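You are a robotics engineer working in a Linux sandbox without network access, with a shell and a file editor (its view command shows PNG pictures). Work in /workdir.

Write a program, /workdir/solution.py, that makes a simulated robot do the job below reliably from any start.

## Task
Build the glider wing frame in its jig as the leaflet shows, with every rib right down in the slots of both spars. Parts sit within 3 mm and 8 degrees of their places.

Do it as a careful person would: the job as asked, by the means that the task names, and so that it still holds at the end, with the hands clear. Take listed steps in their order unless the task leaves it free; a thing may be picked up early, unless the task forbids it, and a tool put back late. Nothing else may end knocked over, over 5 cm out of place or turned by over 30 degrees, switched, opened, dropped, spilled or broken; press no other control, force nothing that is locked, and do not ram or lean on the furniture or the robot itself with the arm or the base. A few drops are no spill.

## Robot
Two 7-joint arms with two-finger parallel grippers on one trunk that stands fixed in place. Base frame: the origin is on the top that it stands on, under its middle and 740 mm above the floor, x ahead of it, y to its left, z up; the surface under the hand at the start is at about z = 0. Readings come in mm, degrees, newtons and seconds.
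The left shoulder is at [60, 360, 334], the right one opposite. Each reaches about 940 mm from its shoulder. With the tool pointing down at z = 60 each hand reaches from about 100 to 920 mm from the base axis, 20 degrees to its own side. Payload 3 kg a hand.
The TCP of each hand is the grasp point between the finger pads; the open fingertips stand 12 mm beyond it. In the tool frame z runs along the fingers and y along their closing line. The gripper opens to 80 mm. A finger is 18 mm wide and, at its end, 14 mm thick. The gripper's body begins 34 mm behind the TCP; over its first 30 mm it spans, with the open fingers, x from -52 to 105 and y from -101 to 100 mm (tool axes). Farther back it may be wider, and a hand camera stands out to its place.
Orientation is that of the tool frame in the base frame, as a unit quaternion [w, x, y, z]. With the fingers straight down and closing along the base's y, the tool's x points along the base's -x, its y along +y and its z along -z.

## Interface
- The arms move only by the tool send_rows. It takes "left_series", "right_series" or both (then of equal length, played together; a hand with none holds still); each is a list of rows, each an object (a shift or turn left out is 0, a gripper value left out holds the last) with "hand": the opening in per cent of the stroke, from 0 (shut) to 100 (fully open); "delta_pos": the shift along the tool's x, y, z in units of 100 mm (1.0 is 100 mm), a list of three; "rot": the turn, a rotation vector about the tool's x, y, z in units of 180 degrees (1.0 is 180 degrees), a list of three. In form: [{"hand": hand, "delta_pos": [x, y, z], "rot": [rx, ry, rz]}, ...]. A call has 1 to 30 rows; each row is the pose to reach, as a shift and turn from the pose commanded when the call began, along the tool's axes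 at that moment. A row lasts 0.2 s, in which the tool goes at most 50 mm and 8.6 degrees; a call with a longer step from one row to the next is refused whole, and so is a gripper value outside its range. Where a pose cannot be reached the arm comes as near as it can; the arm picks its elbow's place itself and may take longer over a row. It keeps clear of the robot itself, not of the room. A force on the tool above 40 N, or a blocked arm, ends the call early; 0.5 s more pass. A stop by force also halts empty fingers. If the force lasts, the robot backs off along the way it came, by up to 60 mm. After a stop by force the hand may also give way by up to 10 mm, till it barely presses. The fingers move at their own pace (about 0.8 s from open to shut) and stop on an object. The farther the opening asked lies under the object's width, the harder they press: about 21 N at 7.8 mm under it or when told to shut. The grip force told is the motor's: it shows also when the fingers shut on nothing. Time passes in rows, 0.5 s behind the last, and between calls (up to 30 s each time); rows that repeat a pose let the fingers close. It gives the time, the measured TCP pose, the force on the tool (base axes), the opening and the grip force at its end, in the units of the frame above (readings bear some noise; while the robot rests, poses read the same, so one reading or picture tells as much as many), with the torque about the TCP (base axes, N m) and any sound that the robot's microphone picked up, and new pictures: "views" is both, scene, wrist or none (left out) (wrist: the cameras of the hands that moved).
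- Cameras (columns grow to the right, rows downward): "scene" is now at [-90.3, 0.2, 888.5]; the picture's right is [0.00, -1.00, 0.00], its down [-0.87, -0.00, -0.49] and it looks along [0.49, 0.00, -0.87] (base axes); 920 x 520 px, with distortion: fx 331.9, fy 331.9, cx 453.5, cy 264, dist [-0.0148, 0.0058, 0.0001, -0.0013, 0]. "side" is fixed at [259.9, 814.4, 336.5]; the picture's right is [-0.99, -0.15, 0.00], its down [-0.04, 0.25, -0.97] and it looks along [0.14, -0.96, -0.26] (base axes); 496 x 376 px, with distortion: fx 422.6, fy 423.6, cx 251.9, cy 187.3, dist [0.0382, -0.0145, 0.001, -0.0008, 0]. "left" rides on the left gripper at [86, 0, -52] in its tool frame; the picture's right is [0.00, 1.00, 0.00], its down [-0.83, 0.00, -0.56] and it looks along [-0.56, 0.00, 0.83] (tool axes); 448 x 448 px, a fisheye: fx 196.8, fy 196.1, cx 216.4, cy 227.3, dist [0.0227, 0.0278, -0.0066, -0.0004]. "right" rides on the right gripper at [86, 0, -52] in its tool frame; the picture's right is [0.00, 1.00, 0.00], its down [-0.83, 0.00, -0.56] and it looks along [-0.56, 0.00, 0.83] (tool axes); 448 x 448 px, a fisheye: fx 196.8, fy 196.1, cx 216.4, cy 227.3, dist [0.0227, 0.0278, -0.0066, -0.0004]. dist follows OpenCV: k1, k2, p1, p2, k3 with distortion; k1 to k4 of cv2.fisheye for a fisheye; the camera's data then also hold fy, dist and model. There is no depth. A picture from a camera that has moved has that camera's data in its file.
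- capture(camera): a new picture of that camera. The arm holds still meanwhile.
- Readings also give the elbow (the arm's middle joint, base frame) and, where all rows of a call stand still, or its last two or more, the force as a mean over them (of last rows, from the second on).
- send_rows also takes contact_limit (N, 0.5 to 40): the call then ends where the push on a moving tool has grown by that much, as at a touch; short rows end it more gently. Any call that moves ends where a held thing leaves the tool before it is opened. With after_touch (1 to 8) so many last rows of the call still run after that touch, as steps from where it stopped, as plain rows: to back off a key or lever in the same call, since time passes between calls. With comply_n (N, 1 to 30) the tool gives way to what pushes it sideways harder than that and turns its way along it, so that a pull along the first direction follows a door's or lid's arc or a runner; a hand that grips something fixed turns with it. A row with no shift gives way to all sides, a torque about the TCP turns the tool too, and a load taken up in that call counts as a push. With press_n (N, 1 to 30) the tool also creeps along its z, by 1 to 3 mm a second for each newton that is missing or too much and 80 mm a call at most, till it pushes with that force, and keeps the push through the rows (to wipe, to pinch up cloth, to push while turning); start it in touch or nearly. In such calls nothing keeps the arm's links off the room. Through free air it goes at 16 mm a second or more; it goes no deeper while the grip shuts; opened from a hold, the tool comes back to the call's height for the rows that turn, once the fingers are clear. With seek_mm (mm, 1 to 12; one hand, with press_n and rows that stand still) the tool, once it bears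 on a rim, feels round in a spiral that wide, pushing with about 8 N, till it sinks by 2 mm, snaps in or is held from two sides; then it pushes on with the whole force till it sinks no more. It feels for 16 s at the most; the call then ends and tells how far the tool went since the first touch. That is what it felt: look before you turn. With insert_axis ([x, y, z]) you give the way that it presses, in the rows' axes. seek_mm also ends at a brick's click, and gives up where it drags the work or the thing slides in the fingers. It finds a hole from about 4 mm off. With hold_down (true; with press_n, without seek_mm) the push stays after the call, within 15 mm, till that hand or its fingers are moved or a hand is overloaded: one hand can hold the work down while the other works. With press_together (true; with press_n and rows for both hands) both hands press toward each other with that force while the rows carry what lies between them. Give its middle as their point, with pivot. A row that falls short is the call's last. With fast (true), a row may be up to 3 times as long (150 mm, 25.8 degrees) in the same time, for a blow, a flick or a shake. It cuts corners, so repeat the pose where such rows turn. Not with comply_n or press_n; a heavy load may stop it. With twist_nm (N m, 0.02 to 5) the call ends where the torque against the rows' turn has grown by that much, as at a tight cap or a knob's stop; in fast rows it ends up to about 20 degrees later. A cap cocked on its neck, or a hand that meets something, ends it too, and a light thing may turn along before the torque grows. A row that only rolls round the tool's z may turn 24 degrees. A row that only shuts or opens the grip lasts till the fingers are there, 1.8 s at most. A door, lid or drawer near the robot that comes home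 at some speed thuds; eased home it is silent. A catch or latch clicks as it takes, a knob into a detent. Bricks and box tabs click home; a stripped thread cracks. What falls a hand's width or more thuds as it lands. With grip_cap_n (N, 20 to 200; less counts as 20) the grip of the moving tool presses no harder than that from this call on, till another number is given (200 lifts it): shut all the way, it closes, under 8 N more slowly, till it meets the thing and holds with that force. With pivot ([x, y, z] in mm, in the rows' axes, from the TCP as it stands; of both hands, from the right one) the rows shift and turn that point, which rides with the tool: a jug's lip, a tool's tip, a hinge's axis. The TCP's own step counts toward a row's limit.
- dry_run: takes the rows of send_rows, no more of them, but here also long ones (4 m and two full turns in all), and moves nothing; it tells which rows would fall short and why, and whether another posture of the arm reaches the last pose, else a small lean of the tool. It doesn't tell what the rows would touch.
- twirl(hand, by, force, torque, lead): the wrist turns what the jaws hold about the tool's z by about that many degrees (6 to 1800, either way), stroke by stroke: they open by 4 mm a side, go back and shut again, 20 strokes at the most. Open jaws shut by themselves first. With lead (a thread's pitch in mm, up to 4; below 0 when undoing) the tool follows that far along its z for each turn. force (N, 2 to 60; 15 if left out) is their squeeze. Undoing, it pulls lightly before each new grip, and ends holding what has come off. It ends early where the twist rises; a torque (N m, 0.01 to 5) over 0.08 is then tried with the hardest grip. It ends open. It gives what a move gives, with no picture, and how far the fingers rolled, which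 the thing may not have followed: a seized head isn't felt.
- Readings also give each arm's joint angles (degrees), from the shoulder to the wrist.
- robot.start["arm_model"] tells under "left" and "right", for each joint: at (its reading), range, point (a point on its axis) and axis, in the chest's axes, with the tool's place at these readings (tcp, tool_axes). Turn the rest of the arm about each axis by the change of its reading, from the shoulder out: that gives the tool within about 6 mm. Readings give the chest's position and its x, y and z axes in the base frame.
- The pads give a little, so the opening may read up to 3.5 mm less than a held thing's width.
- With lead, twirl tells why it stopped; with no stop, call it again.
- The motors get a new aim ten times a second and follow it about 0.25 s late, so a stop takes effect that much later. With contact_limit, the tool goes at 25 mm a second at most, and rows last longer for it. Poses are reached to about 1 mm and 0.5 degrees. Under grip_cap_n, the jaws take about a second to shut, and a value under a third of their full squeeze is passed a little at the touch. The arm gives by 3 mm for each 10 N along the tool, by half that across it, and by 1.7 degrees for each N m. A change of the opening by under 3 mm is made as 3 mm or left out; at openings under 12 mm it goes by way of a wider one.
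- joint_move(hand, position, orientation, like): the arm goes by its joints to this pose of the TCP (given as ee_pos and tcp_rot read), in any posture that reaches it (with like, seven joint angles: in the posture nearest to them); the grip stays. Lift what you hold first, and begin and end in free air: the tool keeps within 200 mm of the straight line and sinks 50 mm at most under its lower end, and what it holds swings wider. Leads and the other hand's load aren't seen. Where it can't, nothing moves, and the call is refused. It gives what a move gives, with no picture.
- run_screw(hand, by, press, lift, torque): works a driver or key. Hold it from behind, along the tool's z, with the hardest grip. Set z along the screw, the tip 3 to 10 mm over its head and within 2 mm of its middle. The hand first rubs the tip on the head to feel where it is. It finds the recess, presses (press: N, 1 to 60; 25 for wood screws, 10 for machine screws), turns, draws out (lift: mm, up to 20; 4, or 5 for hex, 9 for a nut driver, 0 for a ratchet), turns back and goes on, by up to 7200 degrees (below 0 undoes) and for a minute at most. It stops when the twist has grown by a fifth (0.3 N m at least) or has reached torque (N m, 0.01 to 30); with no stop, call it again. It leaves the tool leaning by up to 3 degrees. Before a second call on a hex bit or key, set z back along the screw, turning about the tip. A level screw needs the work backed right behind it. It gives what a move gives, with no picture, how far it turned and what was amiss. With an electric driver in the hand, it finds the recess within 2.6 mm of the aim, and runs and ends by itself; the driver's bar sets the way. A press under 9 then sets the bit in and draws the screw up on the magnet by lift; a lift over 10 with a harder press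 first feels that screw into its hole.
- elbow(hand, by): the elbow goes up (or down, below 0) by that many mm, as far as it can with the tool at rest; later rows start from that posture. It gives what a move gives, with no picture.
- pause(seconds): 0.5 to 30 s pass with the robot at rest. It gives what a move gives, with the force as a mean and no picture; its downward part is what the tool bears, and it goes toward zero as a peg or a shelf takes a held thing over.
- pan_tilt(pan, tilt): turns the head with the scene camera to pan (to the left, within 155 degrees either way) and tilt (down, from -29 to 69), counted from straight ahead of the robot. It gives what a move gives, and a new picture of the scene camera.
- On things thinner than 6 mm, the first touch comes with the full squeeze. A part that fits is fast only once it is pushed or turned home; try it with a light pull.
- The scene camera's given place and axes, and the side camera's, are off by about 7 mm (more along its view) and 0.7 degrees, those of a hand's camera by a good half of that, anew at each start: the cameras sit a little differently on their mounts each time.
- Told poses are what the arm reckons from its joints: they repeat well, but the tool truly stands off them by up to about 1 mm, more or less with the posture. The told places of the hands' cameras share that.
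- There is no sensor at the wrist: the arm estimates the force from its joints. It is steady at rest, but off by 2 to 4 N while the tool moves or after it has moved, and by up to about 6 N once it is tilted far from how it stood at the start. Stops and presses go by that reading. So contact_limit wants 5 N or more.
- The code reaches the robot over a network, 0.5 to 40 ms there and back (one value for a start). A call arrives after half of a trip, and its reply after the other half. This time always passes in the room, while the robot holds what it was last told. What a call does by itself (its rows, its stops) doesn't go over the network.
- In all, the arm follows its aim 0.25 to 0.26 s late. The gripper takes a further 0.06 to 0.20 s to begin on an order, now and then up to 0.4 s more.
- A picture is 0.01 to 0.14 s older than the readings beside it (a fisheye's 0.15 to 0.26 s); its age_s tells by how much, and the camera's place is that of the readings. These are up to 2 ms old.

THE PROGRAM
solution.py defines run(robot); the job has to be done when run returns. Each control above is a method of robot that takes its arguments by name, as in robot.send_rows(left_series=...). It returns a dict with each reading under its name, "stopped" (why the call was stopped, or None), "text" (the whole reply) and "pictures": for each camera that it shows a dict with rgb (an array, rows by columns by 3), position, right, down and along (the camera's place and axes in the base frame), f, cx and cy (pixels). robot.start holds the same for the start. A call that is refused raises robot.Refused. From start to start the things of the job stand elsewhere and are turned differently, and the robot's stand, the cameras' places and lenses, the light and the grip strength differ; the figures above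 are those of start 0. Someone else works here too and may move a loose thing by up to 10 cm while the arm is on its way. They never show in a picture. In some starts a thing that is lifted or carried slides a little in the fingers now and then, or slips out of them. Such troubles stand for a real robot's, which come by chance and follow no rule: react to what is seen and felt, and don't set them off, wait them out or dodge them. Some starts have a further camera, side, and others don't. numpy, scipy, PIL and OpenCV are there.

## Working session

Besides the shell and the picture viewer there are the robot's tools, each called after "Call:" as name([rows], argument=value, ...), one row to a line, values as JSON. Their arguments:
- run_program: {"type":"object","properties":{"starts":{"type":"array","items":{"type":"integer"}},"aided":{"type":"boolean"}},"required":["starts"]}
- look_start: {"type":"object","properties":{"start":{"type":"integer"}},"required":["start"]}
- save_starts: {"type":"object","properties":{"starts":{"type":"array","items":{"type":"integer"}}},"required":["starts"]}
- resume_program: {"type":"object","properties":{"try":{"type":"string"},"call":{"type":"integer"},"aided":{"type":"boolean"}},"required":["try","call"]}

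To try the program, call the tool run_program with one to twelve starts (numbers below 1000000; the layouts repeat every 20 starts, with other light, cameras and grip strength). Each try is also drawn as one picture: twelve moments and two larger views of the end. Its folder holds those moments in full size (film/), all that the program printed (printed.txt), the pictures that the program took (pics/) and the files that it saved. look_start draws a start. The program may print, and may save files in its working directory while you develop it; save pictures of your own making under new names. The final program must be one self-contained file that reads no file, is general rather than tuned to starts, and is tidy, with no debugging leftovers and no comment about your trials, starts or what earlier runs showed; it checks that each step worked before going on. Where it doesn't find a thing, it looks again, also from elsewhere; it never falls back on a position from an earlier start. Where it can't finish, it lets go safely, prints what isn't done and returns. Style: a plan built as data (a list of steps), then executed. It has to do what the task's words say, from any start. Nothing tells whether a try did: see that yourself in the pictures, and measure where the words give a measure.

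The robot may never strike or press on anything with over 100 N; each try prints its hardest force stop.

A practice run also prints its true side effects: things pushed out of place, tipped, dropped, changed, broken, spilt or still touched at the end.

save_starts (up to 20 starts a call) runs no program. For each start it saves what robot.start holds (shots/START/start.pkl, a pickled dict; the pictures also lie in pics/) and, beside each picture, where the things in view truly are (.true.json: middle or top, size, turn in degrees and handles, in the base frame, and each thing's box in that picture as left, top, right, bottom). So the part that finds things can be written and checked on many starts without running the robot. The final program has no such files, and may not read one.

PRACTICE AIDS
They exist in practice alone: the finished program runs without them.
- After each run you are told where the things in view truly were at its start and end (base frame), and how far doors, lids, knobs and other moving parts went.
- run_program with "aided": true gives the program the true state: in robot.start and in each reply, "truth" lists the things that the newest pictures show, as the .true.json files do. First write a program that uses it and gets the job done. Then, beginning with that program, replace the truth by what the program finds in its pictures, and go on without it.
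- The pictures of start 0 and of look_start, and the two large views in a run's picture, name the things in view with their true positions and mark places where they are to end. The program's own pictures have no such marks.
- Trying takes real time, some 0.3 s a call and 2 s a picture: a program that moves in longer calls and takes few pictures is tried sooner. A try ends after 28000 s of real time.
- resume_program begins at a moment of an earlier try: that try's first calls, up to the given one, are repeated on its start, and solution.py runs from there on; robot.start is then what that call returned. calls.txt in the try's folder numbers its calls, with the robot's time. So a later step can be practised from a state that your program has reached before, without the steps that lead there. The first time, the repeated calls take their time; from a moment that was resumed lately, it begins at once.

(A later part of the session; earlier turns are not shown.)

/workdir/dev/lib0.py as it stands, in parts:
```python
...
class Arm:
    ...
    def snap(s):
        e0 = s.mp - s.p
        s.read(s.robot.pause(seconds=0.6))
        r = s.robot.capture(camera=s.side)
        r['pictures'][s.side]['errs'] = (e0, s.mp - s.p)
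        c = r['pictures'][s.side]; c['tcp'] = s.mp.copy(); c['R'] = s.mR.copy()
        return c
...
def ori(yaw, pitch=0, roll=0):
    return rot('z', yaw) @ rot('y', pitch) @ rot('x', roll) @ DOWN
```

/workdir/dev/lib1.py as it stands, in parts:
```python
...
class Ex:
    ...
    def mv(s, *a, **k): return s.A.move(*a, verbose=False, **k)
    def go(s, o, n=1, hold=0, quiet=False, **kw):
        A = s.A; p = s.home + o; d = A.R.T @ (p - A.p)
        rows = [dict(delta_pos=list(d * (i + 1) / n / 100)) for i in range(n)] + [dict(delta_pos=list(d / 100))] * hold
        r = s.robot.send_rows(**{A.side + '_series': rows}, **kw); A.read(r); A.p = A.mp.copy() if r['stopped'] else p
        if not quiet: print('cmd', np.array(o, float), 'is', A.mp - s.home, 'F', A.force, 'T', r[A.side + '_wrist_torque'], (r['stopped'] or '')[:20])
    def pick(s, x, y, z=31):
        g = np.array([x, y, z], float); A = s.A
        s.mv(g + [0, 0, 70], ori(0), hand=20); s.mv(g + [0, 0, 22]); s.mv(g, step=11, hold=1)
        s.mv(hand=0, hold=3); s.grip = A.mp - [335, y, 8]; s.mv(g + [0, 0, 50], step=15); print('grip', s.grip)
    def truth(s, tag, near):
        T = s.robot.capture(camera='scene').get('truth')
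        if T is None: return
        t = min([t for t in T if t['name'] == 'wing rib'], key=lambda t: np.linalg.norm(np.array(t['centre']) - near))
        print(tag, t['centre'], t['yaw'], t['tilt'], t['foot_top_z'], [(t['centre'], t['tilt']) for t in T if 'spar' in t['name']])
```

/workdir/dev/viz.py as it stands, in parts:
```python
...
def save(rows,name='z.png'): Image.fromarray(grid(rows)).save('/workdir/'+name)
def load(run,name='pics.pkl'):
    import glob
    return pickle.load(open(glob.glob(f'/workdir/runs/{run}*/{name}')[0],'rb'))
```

Call:
resume_program(try="runs/007_start0", call=52, aided=true)

```text
start 0: the program ran to its end; ended at 76 s after 32 calls; force stops 0; side effects: none; picture: runs/018_start0/film.png
truly, at the start (base frame, mm): main spar middle [521.0, -55.0, 20.0], turned -90.0 degrees; rear spar middle [485.0, -55.0, 17.0], turned -90.0 degrees; wing rib middle [367.0, 290.0, 22.0], turned -90.0 degrees; wing rib middle [375.0, 245.0, 24.0], turned -90.0 degrees; wing rib middle [371.0, 200.0, 23.0], turned -90.0 degrees; wing rib middle [371.0, -310.0, 23.0], turned -90.0 degrees; wing rib middle [367.0, -355.0, 22.0], turned -90.0 degrees; wing rib middle [375.0, -400.0, 24.0], turned -90.0 degrees; carbon tube middle [449.0, -55.0, 14.0], turned -90.0 degrees; servo saddle middle [614.0, -390.0, 20.0], turned -166.0 degrees; leaflet middle [649.0, -71.0, 133.0], turned -90.0 degrees; balsa carton middle [500.0, 420.0, 30.0], turned 0.0 degrees; film carton middle [500.0, -530.0, 30.0], turned 180.0 degrees
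truly, at the end (base frame, mm): main spar middle [255.0, -55.0, 19.0], turned -90.0 degrees; rear spar middle [317.0, -55.0, 16.0], turned -90.0 degrees; wing rib middle [367.0, 290.0, 22.0], turned -90.0 degrees; wing rib middle [307.0, -25.0, 36.0], turned -90.0 degrees; wing rib middle [371.0, 200.0, 23.0], turned -90.0 degrees; wing rib middle [371.0, -310.0, 23.0], turned -90.0 degrees; wing rib middle [367.0, -355.0, 22.0], turned -90.0 degrees; wing rib middle [375.0, -400.0, 24.0], turned -90.0 degrees; carbon tube middle [449.0, -55.0, 14.0], turned -90.0 degrees; servo saddle middle [614.0, -390.0, 20.0], turned -166.0 degrees; film carton middle [500.0, -530.0, 30.0], turned 180.0 degrees; leaflet middle [649.0, -71.0, 133.0], turned -90.0 degrees
grip [-12.4   0.1  23.2]
cmd [12.  0. 21.] is [11.8  0.  20.4] F [0.8 0.4 2. ] T [-0.17, 0.01, 0.22] 
cmd [12.   0.  19.5] is [11.8  0.  19. ] F [0.6 0.7 3.6] T [-0.19, 0.04, 0.17] 
cmd [12.  0. 18.] is [11.8 -0.1 19. ] F [-0.2  1.3  8.4] T [-0.17, 0.03, 0.15] 
cmd [12.   0.  16.5] is [12.  -0.2 18.5] F [-0.6  1.6 10.2] T [-0.17, 0.06, 0.17] 
cmd [12.  0. 15.] is [12.3 -0.2 17.1] F [-0.2  1.8 10.3] T [-0.23, 0.09, 0.21] 
cmd [12.   0.  13.5] is [12.3  0.  15.6] F [ 1.5  1.2 10.3] T [-0.17, 0.05, 0.21] 
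cmd [12.  0. 12.] is [12.4 -0.3 14.1] F [ 0.2  1.7 10.4] T [-0.2, 0.05, 0.21] 
cmd [12.   0.  10.5] is [12.3  0.  12.1] F [0.8 0.9 9.6] T [-0.17, -0.18, 0.18] 
cmd [12.  0.  9.] is [11.9 -0.1 10.6] F [1.  1.  9.9] T [-0.17, -0.13, 0.21] 
cmd [12.   0.   7.5] is [11.9 -0.2 10.1] F [-0.2  1.6 11.3] T [-0.17, -0.06, 0.23] 
cmd [12.  0.  6.] is [11.9 -0.3 10.1] F [-1.8  2.9 18.6] T [-0.16, -0.08, 0.21] 
cmd [12.   0.   4.5] is [12.  -0.4 10.1] F [-2.1  3.4 21.4] T [-0.16, -0.02, 0.22] 
cmd [12.  0.  3.] is [12.  -0.3  9.9] F [-2.5  1.6 26.4] T [-0.18, 0.06, 0.21] 
cmd [12.   0.   1.5] is [12.1 -0.1  9.1] F [-3.4  1.8 28.3] T [-0.13, -0.14, 0.26] 
cmd [12.  0.  0.] is [12.1 -0.1  9.1] F [-4.6  5.1 34. ] T [-0.13, -0.11, 0.26] 
down [308.0, -25.0, 36.0] -90.0 2 [18.0, 54.0] [([255.0, -55.0, 19.0], 0), ([317.0, -55.0, 16.0], 0)]
up [307.0, -25.0, 45.0] -90.0 2 [26.0, 63.0] [([254.0, -55.0, 27.0], 0), ([316.0, -55.0, 23.0], 2)]
[ 0.3  1.2 -0.1]
up [306.0, -25.0, 54.0] -90.0 2 [36.0, 72.0] [([254.0, -54.0, 37.0], 1), ([316.0, -54.0, 31.0], 5)]
[ 0.2  0.9 -0.4]
up [307.0, -25.0, 36.0] -90.0 2 [18.0, 55.0] [([255.0, -55.0, 19.0], 0), ([317.0, -55.0, 16.0], 2)]
[ 0.4 -1.3  4.4]
free [307.0, -25.0, 36.0] -90.0 1 [18.0, 54.0] [([255.0, -55.0, 19.0], 0), ([317.0, -55.0, 16.0], 1)]
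```

```bash
cd /workdir; cat dev/lib0.py dev/core.py dev/lib1.py > solution.py; cat >> solution.py <<'E'

def run(robot):
    E = Ex(robot, 'left', (255, -24.7, 32)); L = E.A
    E.pick(335 + 17, 245)
    E.home[0] = 255 + E.grip[0]; E.home[2] = 9 + E.grip[2]
    E.mv(E.home + [0, 0, 50], step=30)
    E.go([0, 0, 24], 3, quiet=True)
    for i, h in enumerate(np.arange(19, -10, -2)):
        E.go([0, 0, h])
        if i % 2: E.truth('   ', L.mp)
        if L.force[2] > 33: break
    E.truth('down', L.mp)
    E.mv(L.mp + [0, 0, .5]); E.mv(hand=14, hold=2); E.mv(L.p + [0, 0, 50]); E.truth('free', L.mp)
E
```

```text
(no output)
```

Call:
resume_program(try="runs/007_start0", call=52, aided=true)

```text
start 0: the program ran to its end; ended at 74 s after 34 calls; force stops 0; side effects: none; picture: runs/019_start0/film.png
truly, at the start (base frame, mm): main spar middle [521.0, -55.0, 20.0], turned -90.0 degrees; rear spar middle [485.0, -55.0, 17.0], turned -90.0 degrees; wing rib middle [367.0, 290.0, 22.0], turned -90.0 degrees; wing rib middle [375.0, 245.0, 24.0], turned -90.0 degrees; wing rib middle [371.0, 200.0, 23.0], turned -90.0 degrees; wing rib middle [371.0, -310.0, 23.0], turned -90.0 degrees; wing rib middle [367.0, -355.0, 22.0], turned -90.0 degrees; wing rib middle [375.0, -400.0, 24.0], turned -90.0 degrees; carbon tube middle [449.0, -55.0, 14.0], turned -90.0 degrees; servo saddle middle [614.0, -390.0, 20.0], turned -166.0 degrees; leaflet middle [649.0, -71.0, 133.0], turned -90.0 degrees; balsa carton middle [500.0, 420.0, 30.0], turned 0.0 degrees; film carton middle [500.0, -530.0, 30.0], turned 180.0 degrees
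truly, at the end (base frame, mm): main spar middle [255.0, -55.0, 19.0], turned -90.0 degrees; rear spar middle [317.0, -55.0, 16.0], turned -90.0 degrees; wing rib middle [367.0, 290.0, 22.0], turned -90.0 degrees; wing rib middle [295.0, -25.0, 25.0], turned -90.0 degrees; wing rib middle [371.0, 200.0, 23.0], turned -90.0 degrees; wing rib middle [371.0, -310.0, 23.0], turned -90.0 degrees; wing rib middle [367.0, -355.0, 22.0], turned -90.0 degrees; wing rib middle [375.0, -400.0, 24.0], turned -90.0 degrees; carbon tube middle [449.0, -55.0, 14.0], turned -90.0 degrees; servo saddle middle [614.0, -390.0, 20.0], turned -166.0 degrees; film carton middle [500.0, -530.0, 30.0], turned 180.0 degrees; leaflet middle [649.0, -71.0, 133.0], turned -90.0 degrees
grip [16.8  0.3 23. ]
cmd [ 0.  0. 19.] is [ 0.3  0.5 18.3] F [-0.3 -0.5  0.8] T [-0.11, -0.07, 0.25] 
cmd [ 0.  0. 17.] is [ 0.2  0.4 17.6] F [-0.6  0.3  3.3] T [-0.1, -0.03, 0.24] 
    [295.0, -24.0, 42.0] -90.0 0 [26.0, 58.0] [([255.0, -55.0, 19.0], 0), ([317.0, -55.0, 16.0], 0)]
cmd [ 0.  0. 15.] is [ 0.4  0.2 15.6] F [-0.8  0.   4.9] T [-0.06, 0.02, 0.24] 
cmd [ 0.  0. 13.] is [ 0.2  0.4 13.6] F [-0.6  0.4  5.2] T [-0.11, 0.03, 0.26] 
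    [295.0, -25.0, 38.0] -90.0 0 [22.0, 54.0] [([255.0, -55.0, 19.0], 0), ([317.0, -55.0, 16.0], 0)]
cmd [ 0.  0. 11.] is [ 0.1  0.5 11.7] F [-0.8  0.6  4.5] T [-0.13, -0.05, 0.28] 
cmd [0. 0. 9.] is [-0.1  0.2  8.6] F [ 0.3 -0.6  0.3] T [-0.08, -0.07, 0.29] 
    [295.0, -25.0, 33.0] -90.0 0 [17.0, 49.0] [([255.0, -55.0, 19.0], 1), ([317.0, -55.0, 16.0], 0)]
cmd [0. 0. 7.] is [0.4 0.3 6.5] F [ 0.4 -0.1  1. ] T [-0.12, -0.04, 0.26] 
cmd [0. 0. 5.] is [0.1 0.2 5.6] F [-0.3 -0.3  2.8] T [-0.12, -0.04, 0.28] 
    [295.0, -25.0, 30.0] -90.0 0 [15.0, 46.0] [([255.0, -55.0, 19.0], 3), ([317.0, -55.0, 16.0], 0)]
cmd [0. 0. 3.] is [0.3 0.1 2.6] F [ 0.4 -0.4  2.2] T [-0.23, -0.13, 0.22] 
cmd [0. 0. 1.] is [0.  0.  2.3] F [-1.3  0.5  5.7] T [-0.24, -0.02, 0.18] 
    [295.0, -25.0, 27.0] -90.0 0 [12.0, 43.0] [([255.0, -55.0, 19.0], 3), ([317.0, -55.0, 16.0], 0)]
cmd [ 0.  0. -1.] is [-0.1  0.2  1.4] F [-0.7 -0.4  7.7] T [-0.25, 0.02, 0.23] 
cmd [ 0.  0. -3.] is [ 0.1  0.  -0.2] F [-0.1 -0.3  7.4] T [-0.29, 0.05, 0.26] 
    [295.0, -25.0, 25.0] -90.0 0 [9.0, 40.0] [([255.0, -55.0, 19.0], 0), ([317.0, -55.0, 16.0], 0)]
cmd [ 0.  0. -5.] is [ 0.2  0.  -0.3] F [-1.9  1.6 14. ] T [-0.26, 0.08, 0.22] 
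cmd [ 0.  0. -7.] is [ 0.2  0.  -0.3] F [-2.8  3.4 18.9] T [-0.25, -0.07, 0.25] 
    [295.0, -25.0, 25.0] -90.0 0 [9.0, 40.0] [([255.0, -55.0, 19.0], 0), ([317.0, -55.0, 16.0], 0)]
cmd [ 0.  0. -9.] is [ 0.2  0.  -0.4] F [-4.   5.1 24.2] T [-0.25, -0.04, 0.23] 
down [295.0, -25.0, 25.0] -90.0 0 [9.0, 40.0] [([255.0, -55.0, 19.0], 0), ([317.0, -55.0, 16.0], 0)]
free [295.0, -25.0, 25.0] -90.0 0 [9.0, 40.0] [([255.0, -55.0, 19.0], 0), ([317.0, -55.0, 16.0], 0)]
```

```bash
cd /workdir
cat > dev/e20.py <<'E'

def six(robot, table, gx=17, gz=31):
    Y0 = -55
    EL, ER = Ex(robot, 'left', (0, 0, 0)), Ex(robot, 'right', (0, 0, 0))
    for (E, y, Yt), (dx, dy) in zip(((EL, 300, 30), (ER, -345, -30), (EL, 255, 90), (ER, -255, -90), (EL, 345, 150), (ER, -300, -150)), table):
        A = E.A
        E.pick(335 + gx, Y0 + y, gz)
        E.home = np.array([255 + E.grip[0], Y0 + Yt, 9 + E.grip[2]])
        E.mv(E.home + [0, 0, 50], step=30)
        E.go([dx, dy, 24], 3, quiet=True)
        out = []; e = A.mp - E.home
        for h in np.arange(18, -7, -3):
            E.go([dx, dy, h], 2, quiet=True); out.append('%.1f/%.0f' % (A.mp[2] - E.home[2], A.force[2]))
            if A.force[2] > 28: break
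        print((dx, dy), e[:2], ' '.join(out))
        E.mv(A.mp + [0, 0, .5]); E.mv(hand=14, hold=2); E.mv(A.p + [0, 0, 50]); E.truth('   free', A.mp)
        E.mv([375, Y0 + np.sign(y) * 300, 120])
E
cat dev/lib0.py dev/core.py dev/lib1.py dev/e20.py > solution.py; cat >> solution.py <<'E'
def run(robot): six(robot, [(0, 0), (0, 0), (.7, .7), (-.7, .7), (-.7, -.7), (.7, -.7)])
E
```

```text
(no output)
```

Call:
resume_program(try="runs/007_start0", call=52, aided=true)

```text
start 0: the program crashed; ended at 83 s after 28 calls; force stops 0; side effects: wg rib orange1 is still touched; picture: runs/020_start0/film.png
truly, at the start (base frame, mm): main spar middle [521.0, -55.0, 20.0], turned -90.0 degrees; rear spar middle [485.0, -55.0, 17.0], turned -90.0 degrees; wing rib middle [367.0, 290.0, 22.0], turned -90.0 degrees; wing rib middle [375.0, 245.0, 24.0], turned -90.0 degrees; wing rib middle [371.0, 200.0, 23.0], turned -90.0 degrees; wing rib middle [371.0, -310.0, 23.0], turned -90.0 degrees; wing rib middle [367.0, -355.0, 22.0], turned -90.0 degrees; wing rib middle [375.0, -400.0, 24.0], turned -90.0 degrees; carbon tube middle [449.0, -55.0, 14.0], turned -90.0 degrees; servo saddle middle [614.0, -390.0, 20.0], turned -166.0 degrees; leaflet middle [649.0, -71.0, 133.0], turned -90.0 degrees; balsa carton middle [500.0, 420.0, 30.0], turned 0.0 degrees; film carton middle [500.0, -530.0, 30.0], turned 180.0 degrees
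truly, at the end (base frame, mm): main spar middle [255.0, -55.0, 19.0], turned -90.0 degrees; rear spar middle [317.0, -55.0, 16.0], turned -90.0 degrees; wing rib middle [367.0, 290.0, 22.0], turned -90.0 degrees; wing rib middle [295.0, -25.0, 25.0], turned -90.0 degrees; wing rib middle [371.0, 200.0, 23.0], turned -90.0 degrees; wing rib middle [371.0, -310.0, 23.0], turned -90.0 degrees; wing rib middle [367.0, -355.0, 22.0], turned -90.0 degrees; wing rib middle [366.0, -365.0, 73.0], turned -90.0 degrees; carbon tube middle [449.0, -55.0, 14.0], turned -90.0 degrees; servo saddle middle [614.0, -390.0, 20.0], turned -166.0 degrees; film carton middle [500.0, -530.0, 30.0], turned 180.0 degrees; balsa carton middle [500.0, 420.0, 30.0], turned 0.0 degrees; leaflet middle [649.0, -71.0, 133.0], turned -90.0 degrees; clip-in motor middle [376.0, 666.0, 35.0], turned -90.0 degrees
grip [16.8  0.3 23. ]
(0, 0) [-0.6  0.5] 18.2/1 15.8/4 13.6/9 11.3/8 7.8/7 5.5/10 1.7/8 0.2/12 -0.4/19
   free [295.0, -25.0, 25.0] -90.0 0 [9.0, 40.0] [([255.0, -55.0, 19.0], 0), ([317.0, -55.0, 16.0], 0)]
grip [16.7  0.3 22.3]
Traceback (most recent call last):
  File "solution.py", line 398, in run
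    def run(robot): six(robot, [(0, 0), (0, 0), (.7, .7), (-.7, .7), (-.7, -.7), (.7, -.7)])
                    ~~~^^^^^^^^^^^^^^^^^^^^^^^^^^^^^^^^^^^^^^^^^^^^^^^^^^^^^^^^^^^^^^^^^^^^^
  File "solution.py", line 390, in six
    E.go([dx, dy, 24], 3, quiet=True)
    ~~~~^^^^^^^^^^^^^^^^^^^^^^^^^^^^^
  File "solution.py", line 370, in go
    r = s.robot.send_rows(**{A.side + '_series': rows}, **kw); A.read(r); A.p = A.mp.copy() if r['stopped'] else p
Refused: row 1 steps farther than a row can; nothing moved
```

```bash
cd /workdir; tail -8 runs/020_start0/calls.txt; ls runs/020_start0
```

```text
72 71.2 s capture
73 73.3 s send_rows
74 75.6 s send_rows
75 77.5 s send_rows
76 78.6 s send_rows
77 80.3 s send_rows
78 81.9 s send_rows
79 82.9 s send_rows
calls.txt
film
film.png
pics
printed.txt
solution.py
```

View /workdir/runs/020_start0/film.png

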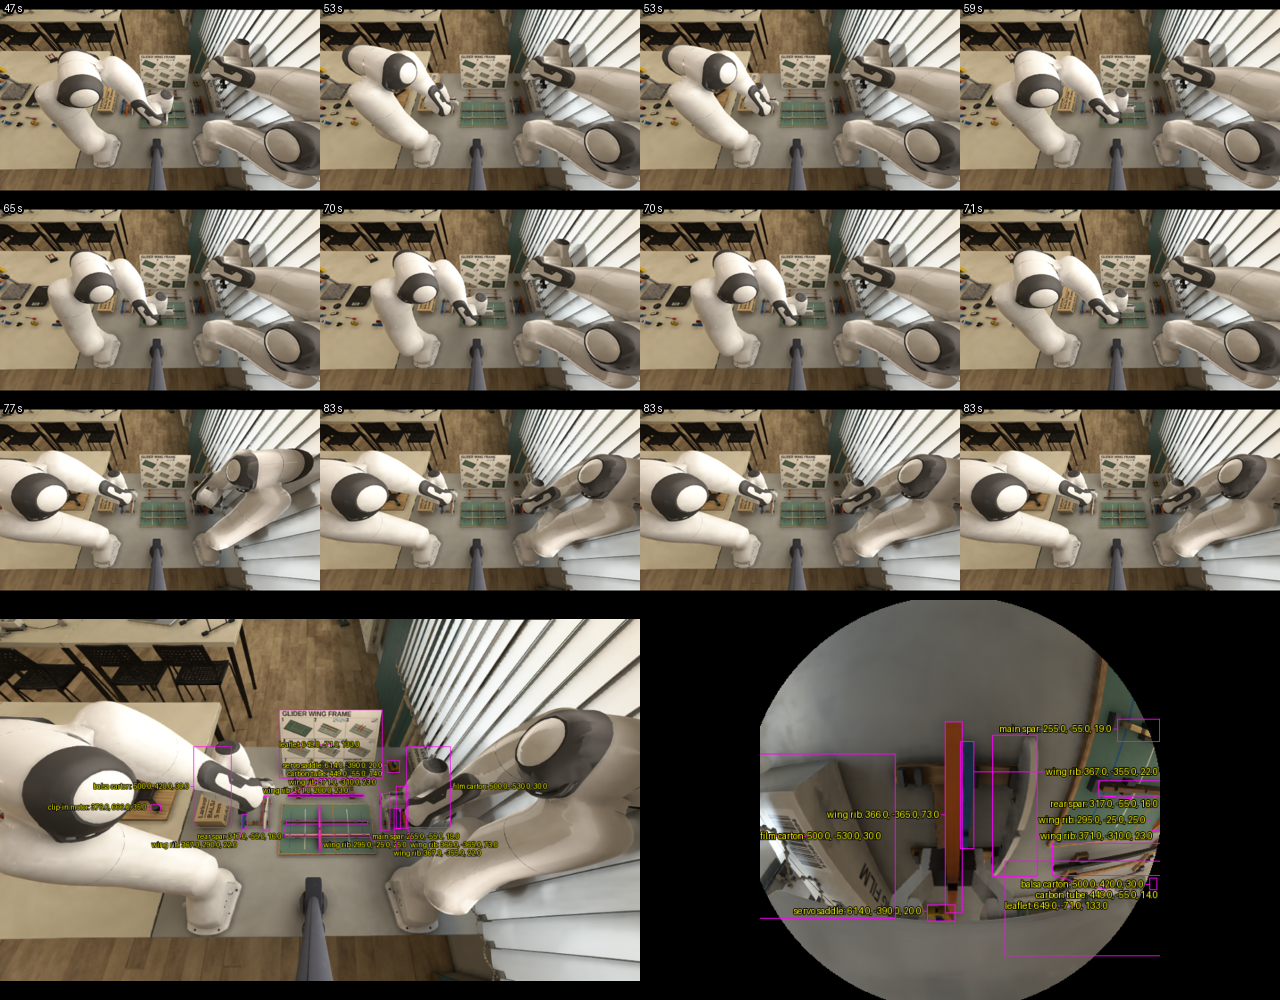

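```bash
cd /workdir; cat dev/lib0.py dev/core.py dev/lib1.py dev/e20.py > solution.py; cat >> solution.py <<'E'
def run(robot):
    print(robot.start['text'])
    E = Ex(robot, 'right', (0, 0, 0))
    r = E.mv([271.7, -85, 81], step=30); print(r['text'])
E
```

```text
(no output)
```

Call:
resume_program(try="runs/020_start0", call=78)

```text
start 0: the program ran to its end; ended at 83 s after 1 calls; force stops 0; side effects: wg rib orange1 is still touched; picture: runs/021_start0/film.png
truly, at the start (base frame, mm): main spar middle [521.0, -55.0, 20.0], turned -90.0 degrees; rear spar middle [485.0, -55.0, 17.0], turned -90.0 degrees; wing rib middle [367.0, 290.0, 22.0], turned -90.0 degrees; wing rib middle [375.0, 245.0, 24.0], turned -90.0 degrees; wing rib middle [371.0, 200.0, 23.0], turned -90.0 degrees; wing rib middle [371.0, -310.0, 23.0], turned -90.0 degrees; wing rib middle [367.0, -355.0, 22.0], turned -90.0 degrees; wing rib middle [375.0, -400.0, 24.0], turned -90.0 degrees; carbon tube middle [449.0, -55.0, 14.0], turned -90.0 degrees; servo saddle middle [614.0, -390.0, 20.0], turned -166.0 degrees; leaflet middle [649.0, -71.0, 133.0], turned -90.0 degrees; balsa carton middle [500.0, 420.0, 30.0], turned 0.0 degrees; film carton middle [500.0, -530.0, 30.0], turned 180.0 degrees
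truly, at the end (base frame, mm): main spar middle [255.0, -55.0, 19.0], turned -90.0 degrees; rear spar middle [317.0, -55.0, 16.0], turned -90.0 degrees; wing rib middle [367.0, 290.0, 22.0], turned -90.0 degrees; wing rib middle [295.0, -25.0, 25.0], turned -90.0 degrees; wing rib middle [371.0, 200.0, 23.0], turned -90.0 degrees; wing rib middle [371.0, -310.0, 23.0], turned -90.0 degrees; wing rib middle [367.0, -355.0, 22.0], turned -90.0 degrees; wing rib middle [365.0, -364.0, 73.0], turned -90.0 degrees; carbon tube middle [449.0, -55.0, 14.0], turned -90.0 degrees; servo saddle middle [614.0, -390.0, 20.0], turned -166.0 degrees; balsa carton middle [500.0, 420.0, 30.0], turned 0.0 degrees; film carton middle [500.0, -530.0, 30.0], turned 180.0 degrees; leaflet middle [649.0, -71.0, 133.0], turned -90.0 degrees; clip-in motor middle [376.0, 666.0, 35.0], turned -90.0 degrees
t: 81.9
left_ee_pos: [375.1, 244.5, 120.8]
left_tcp_rot: [0.001, 0.002, 1.0, 0.002]
left_force: [-0.8, 0.5, 0.2]
left_wrist_torque: [-0.03, -0.17, 0.14]
left_finger_gap: 14.0
left_gripper_force: 0.0
left_joint angles: [15.5, -8.3, 5.2, 167.8, 1.6, 20.5, 19.0]
left_elbow: [91.8, 343.1, 659.1]
right_ee_pos: [351.8, -399.6, 81.2]
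right_tcp_rot: [-0.001, 0.0, 1.0, 0.0]
right_force: [-0.2, -1.0, -0.9]
right_wrist_torque: [0.15, 0.11, -0.08]
right_finger_gap: 5.9
right_gripper_force: 20.8
right_joint angles: [36.1, -4.6, -50.3, 173.5, -20.3, 10.1, 5.9]
right_elbow: [120.1, -394.9, 652.8]
right joints allow a turn about the tool's z of: [120.0, -130.0]
chest position: [-0.2, 0.1, 334.1]
chest axes: [[1.0, 0.0, 0.0001], [0.0, 1.0, 0.0], [-0.0001, 0.0, 1.0]]
head pan, tilt: [0.2, 60.8]
stops so far: 1
t: 83.0
left_ee_pos: [375.1, 244.6, 120.8]
left_tcp_rot: [0.001, 0.002, 1.0, 0.002]
left_force: [-0.9, 0.4, 0.1]
left_wrist_torque: [0.0, -0.18, 0.18]
left_finger_gap: 14.0
left_gripper_force: 0.0
left_joint angles: [15.5, -8.3, 5.2, 167.8, 1.5, 20.5, 19.0]
left_elbow: [91.8, 343.1, 659.1]
right_ee_pos: [341.7, -363.3, 79.7]
right_tcp_rot: [-0.001, 0.0, 1.0, -0.005]
right_force: [0.1, -1.0, -0.4]
right_wrist_torque: [0.14, 0.11, 0.04]
right_finger_gap: 5.9
right_gripper_force: 21.4
right_joint angles: [55.8, -7.6, -69.1, 173.8, -41.3, 11.8, 27.5]
right_elbow: [117.0, -414.0, 651.0]
right hand out of reach, approached as far as the arm can: row 2 (row 2: the arm would meet the robot's body; short by 16.0 mm and 0.0 degrees)
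right joints allow a turn about the tool's z of: [90.0, -10.0]
the right forearm leant on something, up to 30 N
chest position: [-0.2, 0.1, 334.1]
chest axes: [[1.0, 0.0, 0.0], [0.0, 1.0, 0.0], [0.0, 0.0, 1.0]]
head pan, tilt: [0.2, 60.8]
stops so far: 2
stopped in row 3 (right hand): the arm was blocked (forearm on something outside); the commanded pose is now the measured one
```

```bash
cd /workdir; python3 - <<'E'
import pickle,json
s=pickle.load(open('shots/0/start.pkl','rb'))
print([k for k in s])
m=s['arm_model']
for side in m:
    print(side)
    if isinstance(m[side],dict):
        for k,v in m[side].items():
            if k=='joints':
                for j in v: print('  ',j)
            else: print('  ',k,v)
    else: print(m[side])
for i in range(20):
    s=pickle.load(open(f'shots/{i}/start.pkl','rb'))
    print(i,s['left_joint angles'],s['right_joint angles'],s['right_ee_pos'],s['chest position'], s['head pan, tilt'] if 'head pan, tilt' in s else '')
E
```

```text
['stopped', 'text', 't', 'left_ee_pos', 'left_tcp_rot', 'left_force', 'left_wrist_torque', 'left_finger_gap', 'left_gripper_force', 'left_joint angles', 'left_elbow', 'right_ee_pos', 'right_tcp_rot', 'right_force', 'right_wrist_torque', 'right_finger_gap', 'right_gripper_force', 'right_joint angles', 'right_elbow', 'chest position', 'chest axes', 'head pan, tilt', 'pictures', 'arm_model']
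left
   at [8.74, 12.41, 4.82, 112.23, -1.27, 55.44, 14.12]
   range [[-164.0, 164.0], [-99.0, 99.0], [-164.0, 164.0], [6.0, 174.0], [-164.0, 164.0], [-33.0, 179.0], [-209.0, 119.0]]
   point [[60.0, 360.0, 0.0], [60.0, 360.0, 0.0], [127.1, 349.7, 308.6], [205.4, 330.6, 291.0], [557.8, 243.5, 140.8], [557.8, 243.5, 140.8], [643.0, 222.0, 33.8]]
   axis [[0.0, 0.0, -1.0], [0.152, 0.9884, 0.0], [-0.2125, 0.0327, -0.9766], [0.2326, 0.9724, -0.0181], [-0.7982, 0.2015, 0.5678], [0.2448, 0.9696, 0.0001], [0.0006, -0.0002, 1.0]]
   slides [False, False, False, False, False, False, False]
   tcp [643.0, 222.1, -66.2]
   tool_axes [[-1.0, 0.0008, 0.0006], [0.0008, 1.0, 0.0002], [-0.0006, 0.0002, -1.0]]
right
   at [4.82, 2.63, 3.26, 115.6, -0.17, 61.75, 8.11]
   range [[-164.0, 164.0], [-99.0, 99.0], [-164.0, 164.0], [6.0, 174.0], [-164.0, 164.0], [-33.0, 179.0], [-209.0, 119.0]]
   point [[60.0, -360.0, 0.0], [60.0, -360.0, 0.0], [74.5, -358.8, 315.7], [156.1, -347.2, 311.9], [529.6, -293.9, 203.0], [529.6, -293.9, 203.0], [616.8, -281.4, 96.0]]
   axis [[0.0, 0.0, 1.0], [-0.0841, 0.9965, 0.0], [0.0458, 0.0039, 0.9989], [-0.1406, 0.9901, 0.0026], [0.8721, 0.1251, -0.473], [-0.142, 0.9899, 0.0], [0.0004, 0.0001, -1.0]]
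   slides [False, False, False, False, False, False, False]
   tcp [616.8, -281.3, -4.0]
   tool_axes [[-1.0, -0.0009, -0.0004], [-0.0009, 1.0, 0.0001], [0.0004, 0.0001, -1.0]]
0 [8.7, 12.4, 4.8, 112.2, -1.3, 55.4, 14.1] [4.8, 2.6, 3.3, 115.6, -0.2, 61.7, 8.1] [616.7, -281.6, 329.9] [-0.2, 0.1, 334.1] [0.2, 60.8]
1 [7.1, -1.4, 4.6, 132.5, 0.2, 49.0, 11.7] [12.2, -4.5, 7.3, 134.3, 0.7, 50.1, 19.1] [525.4, -194.8, 266.2] [-0.0, 0.0, 334.0] [5.3, 61.3]
2 [16.0, 4.0, 4.1, 112.5, -0.4, 63.4, 20.3] [4.1, -5.9, 3.8, 130.0, 0.4, 55.8, 7.6] [557.0, -291.2, 302.3] [-0.1, 0.0, 334.0] [-10.4, 59.0]
3 [16.3, -8.2, 4.7, 133.7, 0.8, 54.5, 20.4] [5.6, 10.0, 2.7, 116.3, -0.6, 53.7, 8.6] [636.5, -277.8, 263.2] [0.0, -0.1, 334.0] [-18.2, 61.0]
4 [12.7, 5.1, 5.4, 117.9, -0.6, 57.1, 18.4] [17.6, -9.0, 5.2, 130.1, 1.0, 59.0, 22.3] [512.3, -167.7, 324.5] [-0.0, -0.0, 334.1] [-7.0, 57.5]
5 [6.0, -6.3, 5.4, 131.9, 0.7, 54.5, 10.9] [6.6, 11.2, 6.1, 108.1, -1.3, 60.7, 13.2] [651.8, -230.9, 305.6] [-0.2, 0.0, 333.9] [-5.2, 57.1]
6 [14.1, -2.5, 5.6, 129.7, 0.3, 52.8, 19.4] [13.1, -2.6, 5.9, 123.9, 0.3, 58.7, 18.8] [558.1, -188.0, 317.2] [0.0, -0.2, 334.0] [-8.2, 59.4]
7 [5.1, -1.4, 4.3, 126.1, 0.1, 55.3, 9.4] [9.4, -12.8, 5.8, 134.9, 1.5, 58.0, 14.3] [510.9, -235.4, 319.0] [0.0, -0.0, 334.0] [-15.5, 60.7]
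8 [16.2, 14.8, 5.2, 110.6, -1.7, 54.7, 22.3] [5.4, -23.2, 6.7, 152.9, 3.4, 50.3, 9.5] [439.0, -279.2, 267.3] [0.1, -0.0, 334.0] [-12.4, 58.3]
9 [14.3, -5.1, 6.7, 126.5, 0.7, 58.6, 20.6] [5.8, 4.7, 4.6, 121.4, -0.4, 53.9, 10.7] [606.1, -261.0, 275.7] [-0.1, 0.1, 333.8] [-8.5, 58.5]
10 [-7.6, -4.5, 26.7, 135.8, 2.7, 48.3, 17.2] [14.2, -5.6, 5.3, 134.3, 0.6, 51.2, 19.2] [522.5, -195.9, 273.9] [-0.2, 0.0, 333.9] [1.0, 59.3]
11 [7.9, 14.1, 4.1, 110.5, -1.2, 55.4, 12.6] [6.7, -13.9, 6.6, 140.4, 2.0, 53.5, 12.0] [497.3, -255.1, 290.7] [-0.1, 0.0, 334.1] [6.0, 58.9]
12 [8.3, 13.3, 6.2, 114.4, -1.8, 52.4, 15.4] [7.0, -7.9, 5.3, 131.8, 0.9, 56.1, 11.9] [539.2, -254.1, 305.4] [0.1, -0.2, 333.8] [1.2, 59.8]
13 [8.0, -2.4, 4.9, 120.6, 0.2, 61.8, 12.7] [11.9, 4.3, 4.6, 127.2, -0.4, 48.5, 16.8] [574.4, -208.1, 243.2] [0.1, -0.2, 333.9] [-4.8, 58.3]
14 [22.6, 5.5, 6.4, 119.5, -0.7, 55.1, 29.3] [0.8, -20.5, 4.5, 141.2, 1.8, 59.2, 4.0] [485.2, -318.9, 326.2] [-0.1, -0.1, 334.0] [-12.5, 58.3]
15 [12.2, -14.9, 7.3, 133.3, 2.2, 61.5, 18.2] [-2.5, -11.3, 15.3, 144.0, 4.0, 47.0, 9.7] [494.7, -261.4, 250.5] [0.2, -0.0, 334.0] [-5.1, 57.9]
16 [7.9, -13.0, 7.1, 135.3, 1.9, 57.7, 13.9] [6.6, -8.6, 5.1, 134.3, 1.0, 54.4, 11.2] [531.5, -261.2, 294.5] [-0.0, -0.0, 333.9] [-9.7, 61.4]
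17 [5.4, -2.7, 2.8, 120.1, 0.1, 62.6, 8.1] [2.3, -7.3, 3.5, 126.7, 0.5, 60.6, 5.5] [562.2, -308.7, 334.7] [0.1, -0.1, 334.0] [5.3, 59.7]
18 [10.3, -5.5, 6.7, 136.7, 0.8, 48.7, 16.5] [4.0, -1.3, 1.2, 125.7, 0.0, 55.6, 5.1] [584.4, -311.8, 296.3] [-0.1, -0.0, 334.0] [-13.5, 60.3]
19 [3.2, 6.1, 4.8, 110.3, -0.6, 63.7, 8.2] [13.0, -11.2, 6.2, 146.1, 1.8, 44.9, 17.8] [474.1, -216.2, 239.6] [0.1, 0.1, 334.0] [1.8, 60.8]
```

```bash
cd /workdir; python3 - <<'E'
from PIL import Image
import glob
a=Image.open(sorted(glob.glob('runs/021_start0/film/*'))[-1]); print(a.size)
b=Image.open('start0/pics/000_side.png').resize((992,752))
im=Image.new('RGB',(max(a.width,b.width),a.height+b.height)); im.paste(a,(0,0)); im.paste(b,(0,a.height)); im.save('z.png')
E
```

```text
(640, 400)
```

View /workdir/z.png

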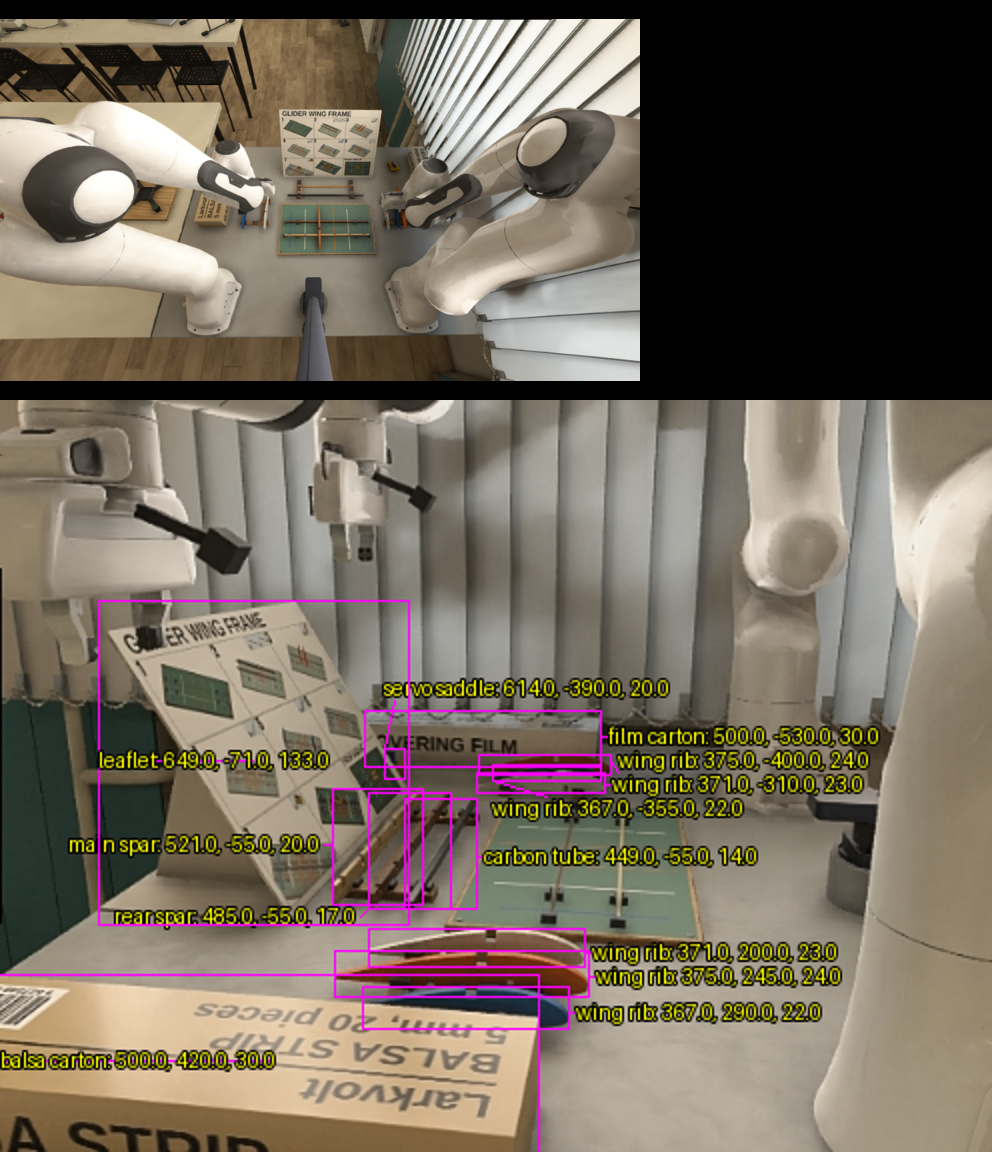

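```bash
cd /workdir
cat > dev/e20.py <<'E'

def six(robot, table, gx=19, gz=33, pitch=10, Y0=-55):
    EL, ER = Ex(robot, 'left', (0, 0, 0)), Ex(robot, 'right', (0, 0, 0)); R = ori(0, pitch)
    for (E, y, Yt), (dx, dy) in zip(((EL, 300, -30), (ER, -345, 30), (EL, 255, -90), (ER, -255, 90), (EL, 345, -150), (ER, -300, 150)), table):
        A = E.A
        def mv(*a, **k):
            r = E.mv(*a, **k)
            if r['stopped'] or 'leant' in r['text'] or 'short' in r['text']: print([l for l in r['text'].split('\n')[17:]])
        g = np.array([335 + gx, Y0 + y, gz], float)
        mv(g + [20, 0, 70], R, hand=20); mv(g + [0, 0, 22]); mv(g, step=11, hold=1); print('   q', A.last[A.side + '_joint angles'], A.force)
        mv(hand=0, hold=3); E.grip = A.mp - [335, Y0 + y, 8]; mv(g + [0, 0, 50], step=15)
        E.home = np.array([255 + E.grip[0], Y0 + Yt, 9 + E.grip[2]])
        mv([g[0], Y0 + Yt / 2, g[2] + 50], step=30); mv(E.home + [0, 0, 50], step=30)
        E.go([dx, dy, 24], 3, quiet=True)
        out = []; e = A.mp - E.home
        for h in np.arange(18, -7, -3):
            E.go([dx, dy, h], 2, quiet=True); out.append('%.1f/%.0f' % (A.mp[2] - E.home[2], A.force[2]))
            if A.force[2] > 28: break
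        print((dx, dy), e[:2], ' '.join(out), A.last[A.side + '_joint angles'])
        mv(A.mp + [0, 0, .5]); mv(hand=14, hold=2); mv(A.p + [0, 0, 50]); E.truth('   free', A.mp)
        mv([375, Y0 + Yt / 2, 110]); mv([390, Y0 + np.sign(y) * 300, 120])
    return EL, ER
E
cat dev/lib0.py dev/core.py dev/lib1.py dev/e20.py > solution.py; cat >> solution.py <<'E'
def run(robot): six(robot, [(0, 0), (0, 0), (.7, .7), (-.7, .7), (-.7, -.7), (.7, -.7)])
E
```

```text
(no output)
```

Call:
resume_program(try="runs/007_start0", call=52, aided=true)

```text
start 0: the program ran to its end; ended at 212 s after 137 calls; force stops 0; side effects: none; picture: runs/022_start0/film.png
truly, at the start (base frame, mm): main spar middle [521.0, -55.0, 20.0], turned -90.0 degrees; rear spar middle [485.0, -55.0, 17.0], turned -90.0 degrees; wing rib middle [367.0, 290.0, 22.0], turned -90.0 degrees; wing rib middle [375.0, 245.0, 24.0], turned -90.0 degrees; wing rib middle [371.0, 200.0, 23.0], turned -90.0 degrees; wing rib middle [371.0, -310.0, 23.0], turned -90.0 degrees; wing rib middle [367.0, -355.0, 22.0], turned -90.0 degrees; wing rib middle [375.0, -400.0, 24.0], turned -90.0 degrees; carbon tube middle [449.0, -55.0, 14.0], turned -90.0 degrees; servo saddle middle [614.0, -390.0, 20.0], turned -166.0 degrees; leaflet middle [649.0, -71.0, 133.0], turned -90.0 degrees; balsa carton middle [500.0, 420.0, 30.0], turned 0.0 degrees; film carton middle [500.0, -530.0, 30.0], turned 180.0 degrees
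truly, at the end (base frame, mm): main spar middle [255.0, -55.0, 19.0], turned -90.0 degrees; rear spar middle [317.0, -55.0, 16.0], turned -90.0 degrees; wing rib middle [338.0, -163.0, 34.0], turned -90.0 degrees; wing rib middle [295.0, -85.0, 25.0], turned -90.0 degrees; wing rib middle [291.0, -145.0, 24.0], turned -90.0 degrees; wing rib middle [291.0, 35.0, 24.0], turned -90.0 degrees; wing rib middle [288.0, 95.0, 24.0], turned -90.0 degrees; wing rib middle [295.0, -25.0, 25.0], turned -90.0 degrees; carbon tube middle [449.0, -55.0, 14.0], turned -90.0 degrees; servo saddle middle [614.0, -390.0, 20.0], turned -166.0 degrees; balsa carton middle [500.0, 420.0, 30.0], turned 0.0 degrees; film carton middle [500.0, -530.0, 30.0], turned 180.0 degrees; leaflet middle [649.0, -71.0, 133.0], turned -90.0 degrees; clip-in motor middle [376.0, 666.0, 35.0], turned -90.0 degrees; clip-in motor middle [525.0, 666.0, 35.0], turned -90.0 degrees
   q [17.6, 11.9, 4.0, 162.7, 9.5, 15.2, 11.9] [ 0.4 -0.2 -0.1]
(0, 0) [-0.1  0.2] 17.9/2 16.3/6 14.2/9 12.3/10 8.8/10 7.7/14 7.0/21 1.3/14 -0.7/16 [47.9, 27.5, 14.0, 133.6, 4.6, 24.6, 56.2]
   free [295.0, -85.0, 25.0] -90.0 0 [9.0, 40.0] [([255.0, -55.0, 19.0], 0), ([317.0, -55.0, 16.0], 0)]
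   q [-2.3, 10.7, -4.8, 165.9, -0.7, 13.2, -6.5] [ 0.5 -0.1  1. ]
(0, 0) [-0.4 -0.3] 18.2/1 15.9/5 13.8/6 11.3/7 8.9/10 6.2/6 2.1/6 -0.2/10 -0.2/19 [35.1, 19.3, 19.0, 151.0, 5.7, 16.5, 47.8]
   free [295.0, -25.0, 25.0] -90.0 0 [9.0, 40.0] [([255.0, -55.0, 19.0], 1), ([317.0, -55.0, 16.0], 0)]
   q [22.4, 13.2, 5.9, 159.6, 11.6, 16.8, 16.8] [-0.6  0.1  0.7]
(0.7, 0.7) [0.9 0.9] 18.0/3 17.8/10 15.6/11 12.5/11 10.0/12 8.1/14 5.5/12 1.6/15 -0.8/17 [52.3, 32.9, 12.7, 122.6, 3.9, 29.8, 59.7]
   free [291.0, -145.0, 24.0] -90.0 0 [9.0, 38.0] [([255.0, -55.0, 19.0], 2), ([317.0, -55.0, 16.0], 0)]
   q [7.3, 10.5, 2.6, 165.6, 5.3, 13.7, 4.5] [0.8 0.  1.7]
(-0.7, 0.7) [-0.5  0.5] 18.1/2 16.5/6 14.7/9 12.4/10 9.3/10 7.9/15 7.6/21 1.1/14 -1.0/16 [40.0, 23.8, 18.2, 141.9, 2.1, 20.5, 55.1]
   free [291.0, 36.0, 24.0] -90.0 0 [9.0, 38.0] [([255.0, -55.0, 19.0], 3), ([317.0, -55.0, 16.0], 0)]
   q [16.4, 10.9, -1.6, 164.8, 10.8, 14.4, 4.0] [-1.9  1.5  1.7]
['right_elbow: [109.0, -361.0, 657.1]', "left joints allow a turn about the tool's z of: [20.0, -90.0]", 'chest position: [-0.2, 0.1, 334.1]', 'chest axes: [[1.0, 0.0, 0.0], [0.0, 1.0, 0.0], [0.0, 0.0, 1.0]]', 'head pan, tilt: [0.2, 60.8]']
(-0.7, -0.7) [23.1 22.5] 18.8/6 16.5/7 15.3/12 15.1/19 15.1/23 13.2/25 10.6/26 10.6/33 [54.1, 36.5, 10.7, 112.8, 4.2, 35.3, 59.3]
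   free [338.0, -163.0, 34.0] -90.0 9 [8.0, 59.0] [([255.0, -55.0, 19.0], 3), ([317.0, -55.0, 16.0], 0)]
   q [3.1, 10.3, -1.6, 166.1, 2.5, 13.6, -1.1] [-0.1  0.9  1.1]
(0.7, -0.7) [ 0.6 -0.7] 18.7/4 16.9/6 14.8/9 13.4/12 10.0/11 7.7/13 5.4/14 3.4/16 0.4/17 [44.3, 28.8, 17.5, 132.0, 0.4, 25.0, 59.6]
   free [288.0, 95.0, 24.0] -90.0 1 [9.0, 38.0] [([255.0, -55.0, 19.0], 3), ([317.0, -55.0, 16.0], 0)]
```

```bash
cd /workdir; sed -i 's/mv(\[390, Y0 + np.sign(y) \* 300, 120\])/mv([400, Y0 + np.sign(y) * 300, 120]); mv([520, Y0 + np.sign(y) * 340, 260])/; s/print(\[l for l in r\[.text.\].split(.\\n.)\[17:\]\])/print(r["stopped"], [l for l in r["text"].split("\\n") if ":" not in l[:22]])/' dev/e20.py; grep -n "stopped\|520" dev/e20.py
cat dev/lib0.py dev/core.py dev/lib1.py dev/e20.py > solution.py; cat >> solution.py <<'E'
def run(robot):
    EL, ER = six(robot, [(0, 0), (0, 0), (-.4, 0), (-.4, 0), (-.7, -.7), (-.7, 0)], gx=17, gz=32)
    A = ER.A; pics = {}
    c = np.array([614, -390, 20.])
    print(robot.dry_run(right_series=[dict(delta_pos=[0, 0, 1]), dict(delta_pos=[2.5, 0, 1])]))
    for i, (p, R) in enumerate((([620, -385, 100], ori(0)), ([650, -385, 100], ori(0, 25)), ([600, -385, 80], ori(0, -25)), ([560, -385, 60], ori(0, -30)), ([590, -370, 100], ori(-60, 0)), ([590, -375, 85], ori(-75, -10)))):
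        ER.mv(p, R, hand=80); pics[f's{i}'] = A.snap()
    ER.mv([520, -395, 260], ori(0))
    pickle.dump(pics, open('pics.pkl', 'wb'))
E
```

```text
8:            if r['stopped'] or 'leant' in r['text'] or 'short' in r['text']: print(r["stopped"], [l for l in r["text"].split("\n") if ":" not in l[:22]])
21:        mv([375, Y0 + Yt / 2, 110]); mv([400, Y0 + np.sign(y) * 300, 120]); mv([520, Y0 + np.sign(y) * 340, 260])
```

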